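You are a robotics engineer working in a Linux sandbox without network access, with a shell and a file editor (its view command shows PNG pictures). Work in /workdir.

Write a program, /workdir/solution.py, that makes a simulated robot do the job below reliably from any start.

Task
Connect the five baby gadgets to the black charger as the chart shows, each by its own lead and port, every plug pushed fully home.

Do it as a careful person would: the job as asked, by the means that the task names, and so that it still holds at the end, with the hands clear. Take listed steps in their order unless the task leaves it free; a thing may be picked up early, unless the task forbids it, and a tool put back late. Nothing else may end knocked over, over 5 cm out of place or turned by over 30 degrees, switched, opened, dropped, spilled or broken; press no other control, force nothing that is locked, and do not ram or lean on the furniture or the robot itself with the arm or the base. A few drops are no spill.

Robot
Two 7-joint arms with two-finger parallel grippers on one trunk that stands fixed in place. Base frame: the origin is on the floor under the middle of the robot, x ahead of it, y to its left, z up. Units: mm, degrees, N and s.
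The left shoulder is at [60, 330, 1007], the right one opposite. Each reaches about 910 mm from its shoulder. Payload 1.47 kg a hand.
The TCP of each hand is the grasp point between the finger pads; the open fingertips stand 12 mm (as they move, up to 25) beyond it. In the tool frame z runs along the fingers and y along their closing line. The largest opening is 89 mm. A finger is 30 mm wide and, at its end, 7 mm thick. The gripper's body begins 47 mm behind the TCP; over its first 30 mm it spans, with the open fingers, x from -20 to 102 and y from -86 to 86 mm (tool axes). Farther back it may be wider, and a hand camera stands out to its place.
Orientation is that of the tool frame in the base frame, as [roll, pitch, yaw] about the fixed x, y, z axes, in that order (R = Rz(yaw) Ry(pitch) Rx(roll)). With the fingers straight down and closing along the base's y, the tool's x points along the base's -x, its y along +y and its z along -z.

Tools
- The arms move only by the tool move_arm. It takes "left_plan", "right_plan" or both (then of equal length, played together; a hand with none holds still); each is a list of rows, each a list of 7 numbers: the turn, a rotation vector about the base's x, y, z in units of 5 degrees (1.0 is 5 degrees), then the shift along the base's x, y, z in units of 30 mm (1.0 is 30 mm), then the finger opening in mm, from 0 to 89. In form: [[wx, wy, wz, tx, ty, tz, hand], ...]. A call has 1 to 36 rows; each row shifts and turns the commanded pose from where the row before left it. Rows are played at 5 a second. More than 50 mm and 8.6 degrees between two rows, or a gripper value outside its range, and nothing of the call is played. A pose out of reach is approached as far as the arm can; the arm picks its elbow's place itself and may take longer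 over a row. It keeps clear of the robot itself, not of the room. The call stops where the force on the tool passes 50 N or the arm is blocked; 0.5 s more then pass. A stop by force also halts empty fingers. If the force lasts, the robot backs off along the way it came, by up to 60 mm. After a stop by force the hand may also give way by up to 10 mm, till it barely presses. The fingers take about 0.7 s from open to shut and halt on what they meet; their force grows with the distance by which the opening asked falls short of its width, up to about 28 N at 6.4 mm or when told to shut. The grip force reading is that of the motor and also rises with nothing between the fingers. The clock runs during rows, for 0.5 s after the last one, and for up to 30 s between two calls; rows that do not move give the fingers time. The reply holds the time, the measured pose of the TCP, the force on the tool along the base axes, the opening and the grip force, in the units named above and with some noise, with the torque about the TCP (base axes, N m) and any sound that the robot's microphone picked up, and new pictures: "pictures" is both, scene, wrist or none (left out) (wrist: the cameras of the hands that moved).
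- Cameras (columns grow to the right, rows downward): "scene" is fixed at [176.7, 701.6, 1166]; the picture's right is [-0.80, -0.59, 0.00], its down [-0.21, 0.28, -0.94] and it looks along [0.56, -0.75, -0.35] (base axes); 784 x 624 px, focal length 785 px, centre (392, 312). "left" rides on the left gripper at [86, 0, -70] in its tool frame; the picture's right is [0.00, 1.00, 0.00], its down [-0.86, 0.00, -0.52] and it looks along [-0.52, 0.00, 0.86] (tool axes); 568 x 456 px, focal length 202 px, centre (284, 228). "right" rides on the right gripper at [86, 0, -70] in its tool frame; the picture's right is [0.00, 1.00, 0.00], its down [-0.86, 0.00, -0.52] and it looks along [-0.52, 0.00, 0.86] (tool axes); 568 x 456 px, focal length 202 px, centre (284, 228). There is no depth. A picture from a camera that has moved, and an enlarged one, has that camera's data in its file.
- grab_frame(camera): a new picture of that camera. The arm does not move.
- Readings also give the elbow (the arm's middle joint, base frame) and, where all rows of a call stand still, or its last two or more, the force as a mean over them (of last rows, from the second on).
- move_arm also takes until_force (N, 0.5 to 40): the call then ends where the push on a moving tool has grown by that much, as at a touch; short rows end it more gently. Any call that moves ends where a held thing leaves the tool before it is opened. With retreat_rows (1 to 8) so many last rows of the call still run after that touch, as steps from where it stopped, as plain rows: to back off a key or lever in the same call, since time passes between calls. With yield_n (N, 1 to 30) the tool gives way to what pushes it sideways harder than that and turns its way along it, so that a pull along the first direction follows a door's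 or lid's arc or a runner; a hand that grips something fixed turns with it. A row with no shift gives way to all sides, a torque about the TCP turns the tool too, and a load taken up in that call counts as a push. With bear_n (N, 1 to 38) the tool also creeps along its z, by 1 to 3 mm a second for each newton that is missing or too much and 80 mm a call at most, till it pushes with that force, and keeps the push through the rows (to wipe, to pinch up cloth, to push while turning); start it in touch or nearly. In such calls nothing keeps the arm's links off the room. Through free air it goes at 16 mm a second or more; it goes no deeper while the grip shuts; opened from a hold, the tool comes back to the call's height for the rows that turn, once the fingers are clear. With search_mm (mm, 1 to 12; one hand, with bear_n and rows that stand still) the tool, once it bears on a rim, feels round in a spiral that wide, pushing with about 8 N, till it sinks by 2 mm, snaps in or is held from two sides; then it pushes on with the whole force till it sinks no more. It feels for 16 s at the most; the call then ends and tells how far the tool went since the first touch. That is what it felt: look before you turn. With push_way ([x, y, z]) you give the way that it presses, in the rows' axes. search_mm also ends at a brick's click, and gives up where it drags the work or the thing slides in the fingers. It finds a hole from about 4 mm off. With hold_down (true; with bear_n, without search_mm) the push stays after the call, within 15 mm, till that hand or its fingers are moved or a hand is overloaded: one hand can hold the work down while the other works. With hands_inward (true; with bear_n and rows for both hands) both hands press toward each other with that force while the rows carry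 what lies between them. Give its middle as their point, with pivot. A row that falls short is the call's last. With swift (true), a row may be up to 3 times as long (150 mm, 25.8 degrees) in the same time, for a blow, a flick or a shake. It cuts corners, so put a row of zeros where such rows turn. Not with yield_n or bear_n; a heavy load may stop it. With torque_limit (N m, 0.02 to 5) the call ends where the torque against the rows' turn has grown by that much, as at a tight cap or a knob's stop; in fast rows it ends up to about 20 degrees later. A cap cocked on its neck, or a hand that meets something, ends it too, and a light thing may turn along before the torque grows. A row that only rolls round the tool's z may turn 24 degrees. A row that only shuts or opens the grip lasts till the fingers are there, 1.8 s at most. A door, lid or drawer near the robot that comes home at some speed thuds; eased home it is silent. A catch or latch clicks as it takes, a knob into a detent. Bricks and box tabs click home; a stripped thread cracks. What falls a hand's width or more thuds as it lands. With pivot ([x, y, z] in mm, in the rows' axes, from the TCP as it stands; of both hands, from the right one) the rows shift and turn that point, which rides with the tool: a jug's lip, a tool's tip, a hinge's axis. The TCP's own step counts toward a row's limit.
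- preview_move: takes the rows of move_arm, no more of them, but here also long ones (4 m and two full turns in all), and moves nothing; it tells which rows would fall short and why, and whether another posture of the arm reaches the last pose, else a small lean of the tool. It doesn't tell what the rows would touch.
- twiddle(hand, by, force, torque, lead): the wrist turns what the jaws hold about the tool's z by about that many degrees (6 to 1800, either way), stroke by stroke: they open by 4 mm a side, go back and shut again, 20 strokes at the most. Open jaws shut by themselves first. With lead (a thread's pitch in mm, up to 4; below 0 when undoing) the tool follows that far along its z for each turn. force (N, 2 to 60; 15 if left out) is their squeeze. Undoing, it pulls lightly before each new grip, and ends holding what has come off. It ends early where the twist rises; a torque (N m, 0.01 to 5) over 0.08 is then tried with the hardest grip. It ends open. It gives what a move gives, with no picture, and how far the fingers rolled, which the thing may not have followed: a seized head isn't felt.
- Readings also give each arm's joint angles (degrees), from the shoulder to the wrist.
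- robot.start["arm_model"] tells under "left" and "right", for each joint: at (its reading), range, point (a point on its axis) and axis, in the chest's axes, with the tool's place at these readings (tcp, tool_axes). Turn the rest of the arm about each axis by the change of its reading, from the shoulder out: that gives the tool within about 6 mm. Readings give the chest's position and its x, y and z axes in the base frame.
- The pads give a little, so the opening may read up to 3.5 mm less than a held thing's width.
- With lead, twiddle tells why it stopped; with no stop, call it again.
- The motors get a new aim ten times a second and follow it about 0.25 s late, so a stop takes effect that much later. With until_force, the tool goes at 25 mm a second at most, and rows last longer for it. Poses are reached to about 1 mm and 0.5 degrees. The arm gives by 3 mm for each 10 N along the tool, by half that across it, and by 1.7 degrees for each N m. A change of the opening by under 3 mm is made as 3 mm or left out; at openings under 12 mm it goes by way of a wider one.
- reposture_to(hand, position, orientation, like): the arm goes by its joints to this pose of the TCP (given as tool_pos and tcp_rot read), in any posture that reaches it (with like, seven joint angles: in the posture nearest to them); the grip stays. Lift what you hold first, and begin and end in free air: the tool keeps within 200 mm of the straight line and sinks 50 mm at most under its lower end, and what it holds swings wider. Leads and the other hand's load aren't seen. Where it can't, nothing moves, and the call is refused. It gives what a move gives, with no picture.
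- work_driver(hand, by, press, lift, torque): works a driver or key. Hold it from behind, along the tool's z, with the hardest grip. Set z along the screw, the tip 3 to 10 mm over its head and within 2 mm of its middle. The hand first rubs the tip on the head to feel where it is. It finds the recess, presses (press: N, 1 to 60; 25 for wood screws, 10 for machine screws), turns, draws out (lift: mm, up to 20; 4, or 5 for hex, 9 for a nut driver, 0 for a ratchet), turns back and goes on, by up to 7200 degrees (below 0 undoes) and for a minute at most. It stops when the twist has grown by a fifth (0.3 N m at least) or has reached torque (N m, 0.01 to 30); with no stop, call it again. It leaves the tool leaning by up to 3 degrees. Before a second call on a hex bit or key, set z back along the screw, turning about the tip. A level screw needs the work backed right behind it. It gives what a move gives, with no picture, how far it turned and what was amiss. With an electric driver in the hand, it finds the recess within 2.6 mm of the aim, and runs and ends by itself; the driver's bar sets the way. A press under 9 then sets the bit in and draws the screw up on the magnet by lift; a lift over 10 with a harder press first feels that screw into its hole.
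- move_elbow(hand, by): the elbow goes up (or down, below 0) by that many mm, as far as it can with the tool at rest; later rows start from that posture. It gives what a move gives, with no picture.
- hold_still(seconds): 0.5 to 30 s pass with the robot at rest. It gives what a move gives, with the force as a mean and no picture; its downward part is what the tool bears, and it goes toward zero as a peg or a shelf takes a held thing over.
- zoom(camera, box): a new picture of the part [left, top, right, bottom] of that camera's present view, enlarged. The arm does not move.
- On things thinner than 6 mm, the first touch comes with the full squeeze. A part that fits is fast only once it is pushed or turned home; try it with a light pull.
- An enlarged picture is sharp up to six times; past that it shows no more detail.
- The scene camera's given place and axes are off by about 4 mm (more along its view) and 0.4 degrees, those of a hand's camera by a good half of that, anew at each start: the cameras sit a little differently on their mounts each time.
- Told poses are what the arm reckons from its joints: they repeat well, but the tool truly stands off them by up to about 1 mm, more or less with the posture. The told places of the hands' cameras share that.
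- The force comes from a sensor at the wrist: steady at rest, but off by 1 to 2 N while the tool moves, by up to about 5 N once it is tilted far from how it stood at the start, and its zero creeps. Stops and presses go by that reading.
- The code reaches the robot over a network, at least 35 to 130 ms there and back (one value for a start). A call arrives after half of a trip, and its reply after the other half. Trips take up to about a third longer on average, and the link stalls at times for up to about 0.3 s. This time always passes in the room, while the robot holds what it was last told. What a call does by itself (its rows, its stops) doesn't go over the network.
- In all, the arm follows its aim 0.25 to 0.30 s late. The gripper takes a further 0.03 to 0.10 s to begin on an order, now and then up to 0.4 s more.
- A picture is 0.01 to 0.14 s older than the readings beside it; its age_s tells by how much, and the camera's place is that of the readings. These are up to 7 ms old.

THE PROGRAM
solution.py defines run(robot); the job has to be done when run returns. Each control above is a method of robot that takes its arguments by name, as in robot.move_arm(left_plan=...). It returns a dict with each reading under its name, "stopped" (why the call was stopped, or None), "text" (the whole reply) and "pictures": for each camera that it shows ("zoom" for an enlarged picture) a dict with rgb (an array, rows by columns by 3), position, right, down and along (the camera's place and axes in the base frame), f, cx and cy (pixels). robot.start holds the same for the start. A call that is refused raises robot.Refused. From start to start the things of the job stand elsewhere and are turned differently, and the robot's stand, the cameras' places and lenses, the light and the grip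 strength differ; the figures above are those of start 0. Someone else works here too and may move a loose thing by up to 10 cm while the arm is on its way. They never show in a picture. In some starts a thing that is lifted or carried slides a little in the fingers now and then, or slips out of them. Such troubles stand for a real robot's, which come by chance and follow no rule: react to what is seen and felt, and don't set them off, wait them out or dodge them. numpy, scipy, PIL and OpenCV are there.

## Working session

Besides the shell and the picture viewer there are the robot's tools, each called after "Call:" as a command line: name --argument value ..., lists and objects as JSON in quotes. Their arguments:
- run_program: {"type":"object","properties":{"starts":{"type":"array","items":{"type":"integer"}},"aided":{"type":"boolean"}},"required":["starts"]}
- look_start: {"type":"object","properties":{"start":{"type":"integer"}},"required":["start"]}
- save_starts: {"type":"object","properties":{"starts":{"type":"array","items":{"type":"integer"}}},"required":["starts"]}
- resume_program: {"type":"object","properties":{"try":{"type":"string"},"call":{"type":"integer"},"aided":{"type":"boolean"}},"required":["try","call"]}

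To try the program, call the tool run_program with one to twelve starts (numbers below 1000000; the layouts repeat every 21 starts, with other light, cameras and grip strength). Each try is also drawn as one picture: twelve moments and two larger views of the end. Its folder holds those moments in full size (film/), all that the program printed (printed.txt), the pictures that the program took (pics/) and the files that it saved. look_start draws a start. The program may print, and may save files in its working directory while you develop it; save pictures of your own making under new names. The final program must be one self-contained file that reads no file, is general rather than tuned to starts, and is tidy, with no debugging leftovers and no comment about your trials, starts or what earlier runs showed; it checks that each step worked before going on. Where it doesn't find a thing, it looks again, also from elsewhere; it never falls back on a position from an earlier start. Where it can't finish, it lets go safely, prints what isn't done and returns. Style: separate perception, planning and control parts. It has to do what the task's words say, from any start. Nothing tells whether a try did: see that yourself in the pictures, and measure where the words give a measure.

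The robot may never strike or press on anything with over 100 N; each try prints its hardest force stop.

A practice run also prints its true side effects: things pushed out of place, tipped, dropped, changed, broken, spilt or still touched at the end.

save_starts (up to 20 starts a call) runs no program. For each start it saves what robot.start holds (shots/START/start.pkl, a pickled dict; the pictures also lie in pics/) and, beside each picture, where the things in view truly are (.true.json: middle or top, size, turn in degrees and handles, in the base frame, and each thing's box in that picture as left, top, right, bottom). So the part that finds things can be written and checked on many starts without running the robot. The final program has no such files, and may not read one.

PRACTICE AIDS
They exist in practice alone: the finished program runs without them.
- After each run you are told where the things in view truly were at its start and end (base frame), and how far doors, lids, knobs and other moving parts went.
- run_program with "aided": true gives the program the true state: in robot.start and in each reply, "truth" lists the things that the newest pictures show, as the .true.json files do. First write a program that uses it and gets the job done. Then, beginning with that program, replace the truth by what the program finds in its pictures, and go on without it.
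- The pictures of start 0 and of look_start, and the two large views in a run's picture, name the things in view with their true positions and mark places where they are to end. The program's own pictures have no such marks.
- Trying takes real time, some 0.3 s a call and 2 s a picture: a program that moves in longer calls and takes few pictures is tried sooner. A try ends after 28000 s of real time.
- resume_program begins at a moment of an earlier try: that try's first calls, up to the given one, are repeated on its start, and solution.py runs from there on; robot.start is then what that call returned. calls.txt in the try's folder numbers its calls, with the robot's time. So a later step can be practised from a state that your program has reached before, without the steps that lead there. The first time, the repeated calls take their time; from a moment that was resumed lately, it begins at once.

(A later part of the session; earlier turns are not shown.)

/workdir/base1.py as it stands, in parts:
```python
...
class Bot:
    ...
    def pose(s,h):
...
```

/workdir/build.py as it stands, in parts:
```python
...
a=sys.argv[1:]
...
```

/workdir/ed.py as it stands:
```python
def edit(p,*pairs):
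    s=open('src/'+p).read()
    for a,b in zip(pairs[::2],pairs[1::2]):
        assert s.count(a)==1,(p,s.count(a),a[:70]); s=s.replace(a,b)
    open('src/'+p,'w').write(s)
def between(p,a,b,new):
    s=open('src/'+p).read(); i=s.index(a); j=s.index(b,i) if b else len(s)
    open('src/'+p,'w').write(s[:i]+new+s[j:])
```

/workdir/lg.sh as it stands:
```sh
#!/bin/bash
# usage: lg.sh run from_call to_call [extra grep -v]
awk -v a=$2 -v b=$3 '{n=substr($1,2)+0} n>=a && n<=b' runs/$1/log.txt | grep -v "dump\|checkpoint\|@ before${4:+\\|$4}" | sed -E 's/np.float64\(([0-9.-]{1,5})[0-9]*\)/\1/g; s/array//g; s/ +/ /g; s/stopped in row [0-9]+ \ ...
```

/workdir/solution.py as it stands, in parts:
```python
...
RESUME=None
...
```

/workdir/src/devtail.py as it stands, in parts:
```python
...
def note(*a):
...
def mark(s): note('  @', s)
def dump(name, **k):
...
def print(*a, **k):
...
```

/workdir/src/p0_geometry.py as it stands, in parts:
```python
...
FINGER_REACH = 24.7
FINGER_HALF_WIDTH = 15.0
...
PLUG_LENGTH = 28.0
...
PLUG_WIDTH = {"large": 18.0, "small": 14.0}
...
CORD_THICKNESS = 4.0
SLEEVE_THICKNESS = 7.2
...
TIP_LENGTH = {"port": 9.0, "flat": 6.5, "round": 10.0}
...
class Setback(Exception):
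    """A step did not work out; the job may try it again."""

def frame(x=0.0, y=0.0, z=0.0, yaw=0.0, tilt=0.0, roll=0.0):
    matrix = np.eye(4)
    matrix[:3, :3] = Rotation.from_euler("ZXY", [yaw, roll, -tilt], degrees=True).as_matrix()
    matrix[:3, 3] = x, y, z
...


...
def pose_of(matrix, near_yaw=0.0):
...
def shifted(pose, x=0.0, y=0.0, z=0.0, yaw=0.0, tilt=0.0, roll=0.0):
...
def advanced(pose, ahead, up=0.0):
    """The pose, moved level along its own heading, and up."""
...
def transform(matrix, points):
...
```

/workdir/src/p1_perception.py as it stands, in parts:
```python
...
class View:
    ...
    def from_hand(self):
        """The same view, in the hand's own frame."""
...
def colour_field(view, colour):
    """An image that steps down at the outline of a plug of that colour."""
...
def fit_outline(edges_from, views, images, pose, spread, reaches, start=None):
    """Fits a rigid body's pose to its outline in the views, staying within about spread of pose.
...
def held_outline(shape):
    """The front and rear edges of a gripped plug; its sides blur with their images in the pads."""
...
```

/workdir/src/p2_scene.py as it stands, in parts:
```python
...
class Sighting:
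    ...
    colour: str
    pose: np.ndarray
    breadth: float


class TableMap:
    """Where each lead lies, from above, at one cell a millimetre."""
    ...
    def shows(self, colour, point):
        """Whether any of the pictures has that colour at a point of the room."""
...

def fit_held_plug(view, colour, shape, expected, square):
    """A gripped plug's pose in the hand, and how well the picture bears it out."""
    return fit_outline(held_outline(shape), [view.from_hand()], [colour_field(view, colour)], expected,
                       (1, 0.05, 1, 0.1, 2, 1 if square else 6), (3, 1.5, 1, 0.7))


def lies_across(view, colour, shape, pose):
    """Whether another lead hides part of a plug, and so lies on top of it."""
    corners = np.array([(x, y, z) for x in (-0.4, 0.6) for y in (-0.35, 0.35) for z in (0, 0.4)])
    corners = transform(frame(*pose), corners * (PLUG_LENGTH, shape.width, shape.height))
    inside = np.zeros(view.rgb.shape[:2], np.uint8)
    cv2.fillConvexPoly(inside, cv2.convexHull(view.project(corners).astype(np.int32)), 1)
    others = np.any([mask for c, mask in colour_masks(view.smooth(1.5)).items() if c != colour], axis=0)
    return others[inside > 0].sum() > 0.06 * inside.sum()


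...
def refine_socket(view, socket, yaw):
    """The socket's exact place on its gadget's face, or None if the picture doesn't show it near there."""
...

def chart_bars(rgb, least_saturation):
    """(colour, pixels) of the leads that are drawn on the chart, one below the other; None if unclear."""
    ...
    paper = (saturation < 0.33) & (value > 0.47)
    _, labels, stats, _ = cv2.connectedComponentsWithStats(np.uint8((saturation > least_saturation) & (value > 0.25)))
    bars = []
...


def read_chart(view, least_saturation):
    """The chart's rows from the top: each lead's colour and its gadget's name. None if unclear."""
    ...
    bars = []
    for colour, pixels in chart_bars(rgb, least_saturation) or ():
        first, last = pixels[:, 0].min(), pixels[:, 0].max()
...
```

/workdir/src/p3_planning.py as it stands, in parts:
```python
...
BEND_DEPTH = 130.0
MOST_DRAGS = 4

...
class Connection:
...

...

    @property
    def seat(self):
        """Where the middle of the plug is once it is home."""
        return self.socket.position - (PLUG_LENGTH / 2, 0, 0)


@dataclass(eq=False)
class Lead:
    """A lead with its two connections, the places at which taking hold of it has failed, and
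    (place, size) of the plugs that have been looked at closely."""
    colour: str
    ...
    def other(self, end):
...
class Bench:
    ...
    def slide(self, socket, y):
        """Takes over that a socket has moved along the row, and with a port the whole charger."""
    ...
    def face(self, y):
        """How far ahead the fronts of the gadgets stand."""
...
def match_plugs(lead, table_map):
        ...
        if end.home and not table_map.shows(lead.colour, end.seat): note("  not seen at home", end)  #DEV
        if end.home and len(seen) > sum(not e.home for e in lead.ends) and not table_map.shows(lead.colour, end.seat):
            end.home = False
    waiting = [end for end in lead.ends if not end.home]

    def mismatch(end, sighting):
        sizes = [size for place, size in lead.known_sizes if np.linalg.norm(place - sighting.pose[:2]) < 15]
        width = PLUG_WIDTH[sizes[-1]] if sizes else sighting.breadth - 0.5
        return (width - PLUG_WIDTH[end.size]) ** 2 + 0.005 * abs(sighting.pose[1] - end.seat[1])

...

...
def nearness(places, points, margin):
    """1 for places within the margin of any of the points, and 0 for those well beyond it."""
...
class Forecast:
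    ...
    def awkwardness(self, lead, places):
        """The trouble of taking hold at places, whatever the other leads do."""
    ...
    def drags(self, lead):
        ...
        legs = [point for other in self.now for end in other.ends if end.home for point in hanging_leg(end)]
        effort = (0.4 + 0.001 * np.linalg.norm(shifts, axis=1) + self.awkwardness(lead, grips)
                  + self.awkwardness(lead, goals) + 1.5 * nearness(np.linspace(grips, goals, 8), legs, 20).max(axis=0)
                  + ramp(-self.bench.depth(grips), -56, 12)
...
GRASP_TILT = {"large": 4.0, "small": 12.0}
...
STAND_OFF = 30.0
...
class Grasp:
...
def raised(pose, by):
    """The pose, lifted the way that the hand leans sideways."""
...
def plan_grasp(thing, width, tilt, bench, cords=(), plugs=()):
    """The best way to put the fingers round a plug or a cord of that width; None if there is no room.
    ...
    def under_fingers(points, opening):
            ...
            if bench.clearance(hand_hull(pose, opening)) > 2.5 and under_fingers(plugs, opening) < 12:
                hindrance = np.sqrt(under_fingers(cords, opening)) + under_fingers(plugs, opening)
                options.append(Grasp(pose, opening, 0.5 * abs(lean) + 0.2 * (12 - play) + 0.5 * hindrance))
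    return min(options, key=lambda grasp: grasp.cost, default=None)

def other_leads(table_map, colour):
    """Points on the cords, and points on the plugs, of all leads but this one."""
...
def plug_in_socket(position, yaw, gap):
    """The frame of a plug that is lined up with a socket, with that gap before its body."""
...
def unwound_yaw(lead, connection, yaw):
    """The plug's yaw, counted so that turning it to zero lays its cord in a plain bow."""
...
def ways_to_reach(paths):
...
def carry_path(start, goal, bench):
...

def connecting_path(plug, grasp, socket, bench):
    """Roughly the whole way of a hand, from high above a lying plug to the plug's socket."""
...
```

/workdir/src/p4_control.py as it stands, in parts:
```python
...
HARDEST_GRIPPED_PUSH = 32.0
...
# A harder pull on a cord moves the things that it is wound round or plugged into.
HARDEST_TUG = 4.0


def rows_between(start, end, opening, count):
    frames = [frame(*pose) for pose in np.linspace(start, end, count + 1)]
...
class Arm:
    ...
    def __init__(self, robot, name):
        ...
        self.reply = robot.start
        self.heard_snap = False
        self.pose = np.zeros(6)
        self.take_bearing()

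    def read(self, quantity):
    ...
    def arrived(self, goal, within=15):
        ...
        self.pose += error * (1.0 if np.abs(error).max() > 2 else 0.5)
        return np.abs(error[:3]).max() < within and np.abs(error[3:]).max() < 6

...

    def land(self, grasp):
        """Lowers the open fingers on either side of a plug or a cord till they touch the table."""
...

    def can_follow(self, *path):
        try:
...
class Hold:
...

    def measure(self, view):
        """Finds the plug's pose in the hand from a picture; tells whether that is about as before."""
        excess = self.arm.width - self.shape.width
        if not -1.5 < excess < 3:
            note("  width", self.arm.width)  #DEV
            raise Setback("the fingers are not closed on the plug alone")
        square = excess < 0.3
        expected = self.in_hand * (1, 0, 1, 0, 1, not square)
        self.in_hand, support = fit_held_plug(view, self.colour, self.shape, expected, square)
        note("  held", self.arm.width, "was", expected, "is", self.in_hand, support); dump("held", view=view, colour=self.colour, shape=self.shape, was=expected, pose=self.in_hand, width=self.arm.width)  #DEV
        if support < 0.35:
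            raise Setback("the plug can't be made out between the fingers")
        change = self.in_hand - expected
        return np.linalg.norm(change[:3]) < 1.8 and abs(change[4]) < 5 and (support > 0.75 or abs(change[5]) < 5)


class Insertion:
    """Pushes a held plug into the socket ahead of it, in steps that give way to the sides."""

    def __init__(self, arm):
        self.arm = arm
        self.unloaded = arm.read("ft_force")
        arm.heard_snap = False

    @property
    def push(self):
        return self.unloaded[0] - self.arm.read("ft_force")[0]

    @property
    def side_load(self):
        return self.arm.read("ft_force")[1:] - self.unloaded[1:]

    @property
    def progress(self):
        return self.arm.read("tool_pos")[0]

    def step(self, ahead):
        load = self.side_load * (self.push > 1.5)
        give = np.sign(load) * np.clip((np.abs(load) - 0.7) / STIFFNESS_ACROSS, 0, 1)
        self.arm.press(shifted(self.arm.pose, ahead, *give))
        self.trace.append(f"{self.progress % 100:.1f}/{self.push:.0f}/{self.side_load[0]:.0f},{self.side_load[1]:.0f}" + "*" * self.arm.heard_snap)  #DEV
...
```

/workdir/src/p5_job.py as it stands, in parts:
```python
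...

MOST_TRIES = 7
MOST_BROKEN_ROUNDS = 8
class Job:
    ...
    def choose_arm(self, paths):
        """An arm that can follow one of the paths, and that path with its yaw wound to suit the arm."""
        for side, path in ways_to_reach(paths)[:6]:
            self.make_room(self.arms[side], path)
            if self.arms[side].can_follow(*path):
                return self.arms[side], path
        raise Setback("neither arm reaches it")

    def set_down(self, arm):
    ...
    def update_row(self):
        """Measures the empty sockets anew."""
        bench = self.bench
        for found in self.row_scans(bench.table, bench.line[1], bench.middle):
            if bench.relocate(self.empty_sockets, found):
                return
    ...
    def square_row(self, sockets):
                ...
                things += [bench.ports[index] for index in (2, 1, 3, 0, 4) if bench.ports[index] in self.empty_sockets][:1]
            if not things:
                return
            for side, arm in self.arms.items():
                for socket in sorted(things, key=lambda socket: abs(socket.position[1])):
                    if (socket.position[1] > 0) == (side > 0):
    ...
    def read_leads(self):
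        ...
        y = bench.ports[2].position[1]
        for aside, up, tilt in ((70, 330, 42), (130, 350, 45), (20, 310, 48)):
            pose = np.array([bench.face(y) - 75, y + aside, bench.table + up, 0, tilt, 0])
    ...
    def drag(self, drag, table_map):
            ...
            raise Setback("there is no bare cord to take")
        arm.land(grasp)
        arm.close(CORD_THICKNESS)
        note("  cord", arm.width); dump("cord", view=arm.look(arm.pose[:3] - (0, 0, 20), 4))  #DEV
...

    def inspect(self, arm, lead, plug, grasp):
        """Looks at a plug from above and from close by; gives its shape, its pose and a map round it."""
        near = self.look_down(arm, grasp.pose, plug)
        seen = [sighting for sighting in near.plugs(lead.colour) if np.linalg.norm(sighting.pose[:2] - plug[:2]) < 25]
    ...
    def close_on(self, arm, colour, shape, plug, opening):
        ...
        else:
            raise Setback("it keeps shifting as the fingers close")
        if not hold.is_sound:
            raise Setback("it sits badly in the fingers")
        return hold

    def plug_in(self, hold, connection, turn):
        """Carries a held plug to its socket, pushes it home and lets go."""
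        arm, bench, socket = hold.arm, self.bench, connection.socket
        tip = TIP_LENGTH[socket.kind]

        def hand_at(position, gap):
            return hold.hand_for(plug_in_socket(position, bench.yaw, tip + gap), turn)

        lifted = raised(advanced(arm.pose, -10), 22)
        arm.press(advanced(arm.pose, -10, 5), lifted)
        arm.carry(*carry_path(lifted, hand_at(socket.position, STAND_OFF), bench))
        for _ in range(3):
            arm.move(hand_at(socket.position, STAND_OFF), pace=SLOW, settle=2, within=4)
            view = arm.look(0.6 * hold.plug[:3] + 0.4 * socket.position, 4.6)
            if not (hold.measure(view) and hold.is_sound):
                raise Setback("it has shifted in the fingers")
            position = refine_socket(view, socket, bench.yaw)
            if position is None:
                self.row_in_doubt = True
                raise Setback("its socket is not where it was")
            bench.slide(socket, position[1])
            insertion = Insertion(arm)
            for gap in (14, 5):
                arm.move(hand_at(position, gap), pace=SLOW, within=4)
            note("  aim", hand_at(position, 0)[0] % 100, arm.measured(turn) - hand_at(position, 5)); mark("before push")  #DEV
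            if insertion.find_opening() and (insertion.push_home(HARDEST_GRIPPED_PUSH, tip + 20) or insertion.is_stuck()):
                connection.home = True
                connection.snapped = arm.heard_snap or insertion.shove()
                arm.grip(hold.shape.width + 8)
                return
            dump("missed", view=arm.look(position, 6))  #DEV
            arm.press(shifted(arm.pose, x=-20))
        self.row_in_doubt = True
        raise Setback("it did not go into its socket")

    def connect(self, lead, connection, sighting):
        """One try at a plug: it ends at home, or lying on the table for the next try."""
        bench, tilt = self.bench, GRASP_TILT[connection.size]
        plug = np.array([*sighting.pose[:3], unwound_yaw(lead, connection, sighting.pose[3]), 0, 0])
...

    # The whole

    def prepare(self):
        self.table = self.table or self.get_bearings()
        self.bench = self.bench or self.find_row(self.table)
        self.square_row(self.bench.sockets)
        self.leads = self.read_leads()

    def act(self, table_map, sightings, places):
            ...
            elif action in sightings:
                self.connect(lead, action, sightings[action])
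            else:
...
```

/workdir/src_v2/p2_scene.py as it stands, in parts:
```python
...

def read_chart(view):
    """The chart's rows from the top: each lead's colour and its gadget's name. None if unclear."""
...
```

```bash
cd /workdir && cat > e.py <<'E'
from ed import *
edit('p2_scene.py','def chart_bars(rgb, least_saturation):','def chart_bars(rgb):','(saturation > least_saturation) & (value > 0.25)','(saturation > 0.34) & (value > 0.25)',
'def read_chart(view, least_saturation):','def read_chart(view):','chart_bars(rgb, least_saturation) or','chart_bars(rgb) or')
E
python e.py; cat > x4.py <<'E'

def _run(robot):
    r0=robot.hold_still(seconds=0.5); robot.start.update({k:v for k,v in r0.items() if k!='pictures'})
    arm=min((Arm(robot,n) for n in ('left','right')),key=lambda a:a.width); arm.opening=0
    arm.correction=np.array(RESUME['corr'][arm.side])
    w=arm.width
    def pic(): dump('x',view=arm.look(transform(frame(*arm.pose),(5,0,-FINGER_REACH)),5))
    def st(s): note(s,arm.measured(arm.pose[3]),arm.read('ft_force'),(100*arm.read('ft_torque')),arm.width,arm.heard_snap)
    ins=Insertion(arm); ins.trace=[]
    st('start'); pic()
    for k in range(2):
        arm.grip(w+6); st('open'); pic(); arm.grip(0); st('closed'); pic()
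        if ins.push_home(32,12): st('HOME'); pic(); return
        st('pushed')
    ins.advance(18,10); st('loaded')
    base=arm.pose.copy(); tip=transform(frame(*base),(22,0,-22))
    for kw in (dict(tilt=4),dict(tilt=8),dict(tilt=0),dict(tilt=-4),dict(yaw=4),dict(yaw=-4),dict(tilt=0)):
        p=shifted(base,**kw); p[:3]+=tip-transform(frame(*p),(22,0,-22))
        arm.press(p); st(str(kw))
        if arm.heard_snap: st('HOME'); return
    if ins.push_home(32,12): st('HOME'); pic(); return
    pic()
E
awk '{print $1}' runs/015_start20/states.txt | tr '\n' ' '; python build.py 015_start20 $(awk '$1<338{x=$1} END{print x}' runs/015_start20/states.txt) x4.py; python - <<'E'
import pickle
s=pickle.load(open('/workdir/shots/0/start.pkl','rb'))
print([j['range'] for j in s['arm_model']['left']['joints']] if 'joints' in s['arm_model']['left'] else s['arm_model']['left'])
E
```

```text
51 75 96 139 177 217 256 298 367 407 444 480 521 1969 lines
{'at': [39.4, -16.13, -14.5, 119.2, -4.11, 76.48, -153.58], 'range': [[-175.0, 175.0], [-116.0, 118.0], [-175.0, 175.0], [-3.0, 181.0], [-175.0, 175.0], [-95.0, 178.0], [-175.0, 175.0]], 'point': [[60.0, 330.0, 0.0], [60.0, 330.0, 0.0], [-2.9, 381.7, 281.5], [43.2, 360.8, 295.6], [360.1, 209.7, 290.7], [360.1, 209.7, 290.7], [428.1, 175.9, 193.7]], 'axis': [[0.0, 0.0, -1.0], [0.6348, 0.7727, 0.0], [0.2147, -0.1764, -0.9606], [0.4287, 0.9008, -0.0696], [-0.8708, 0.4325, 0.2338], [0.4448, 0.8956, 0.0001], [-0.0001, -0.0001, 1.0]], 'slides': [False, False, False, False, False, False, False], 'tcp': [428.2, 175.9, 43.9], 'tool_axes': [[-1.0, -0.0001, -0.0001], [-0.0001, 1.0, 0.0001], [0.0001, 0.0001, -1.0]]}
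```

Call:
resume_program --try "015_start20" --call 338 --aided true

```text
start 20: the program ran to its end; ended at 445 s after 16 calls; force stops 0; side effects: chg red lead b is still touched; picture: runs/016_start20/film.png
truly, at the start (base frame, mm): yellow lead middle [627.0, 159.0, 743.0]; large yellow plug middle [622.0, 12.0, 746.0], turned 178.0 degrees; small yellow plug middle [633.0, 305.0, 746.0], turned -2.0 degrees; blue lead middle [604.0, 1.0, 743.0]; large blue plug middle [596.0, -211.0, 746.0], turned 178.0 degrees; small blue plug middle [614.0, 214.0, 746.0], turned -2.0 degrees; green lead middle [564.0, -83.0, 743.0]; large green plug middle [566.0, 129.0, 746.0], turned -1.0 degrees; small green plug middle [562.0, -294.0, 746.0], turned 179.0 degrees; red lead middle [630.0, -224.0, 743.0]; large red plug middle [625.0, -76.0, 746.0], turned 2.0 degrees; small red plug middle [635.0, -372.0, 746.0], turned -178.0 degrees; purple lead middle [528.0, -143.0, 743.0]; large purple plug middle [508.0, 79.0, 746.0], turned 5.0 degrees; small purple plug middle [547.0, -363.0, 746.0], turned -175.0 degrees; milk warmer middle [705.0, -131.0, 806.0], turned -85.0 degrees
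truly, at the end (base frame, mm): yellow lead middle [596.0, 157.0, 767.0]; large yellow plug middle [674.0, 105.0, 777.0], turned -88.0 degrees; small yellow plug middle [673.0, 202.0, 777.0], turned -90.0 degrees; blue lead middle [581.0, 190.0, 758.0]; large blue plug middle [674.0, 68.0, 777.0], turned -90.0 degrees; small blue plug middle [675.0, 312.0, 778.0], turned -90.0 degrees; green lead middle [581.0, -162.0, 743.0]; large green plug middle [568.0, 50.0, 746.0], turned 2.0 degrees; small green plug middle [591.0, -373.0, 746.0], turned -179.0 degrees; red lead middle [598.0, -72.0, 772.0]; large red plug middle [674.0, -8.0, 778.0], turned -90.0 degrees; small red plug middle [674.0, -131.0, 779.0], turned -90.0 degrees; purple lead middle [528.0, -143.0, 743.0]; large purple plug middle [508.0, 79.0, 746.0], turned 5.0 degrees; small purple plug middle [547.0, -363.0, 746.0], turned -175.0 degrees; milk warmer middle [727.0, -131.0, 806.0], turned -90.0 degrees
```

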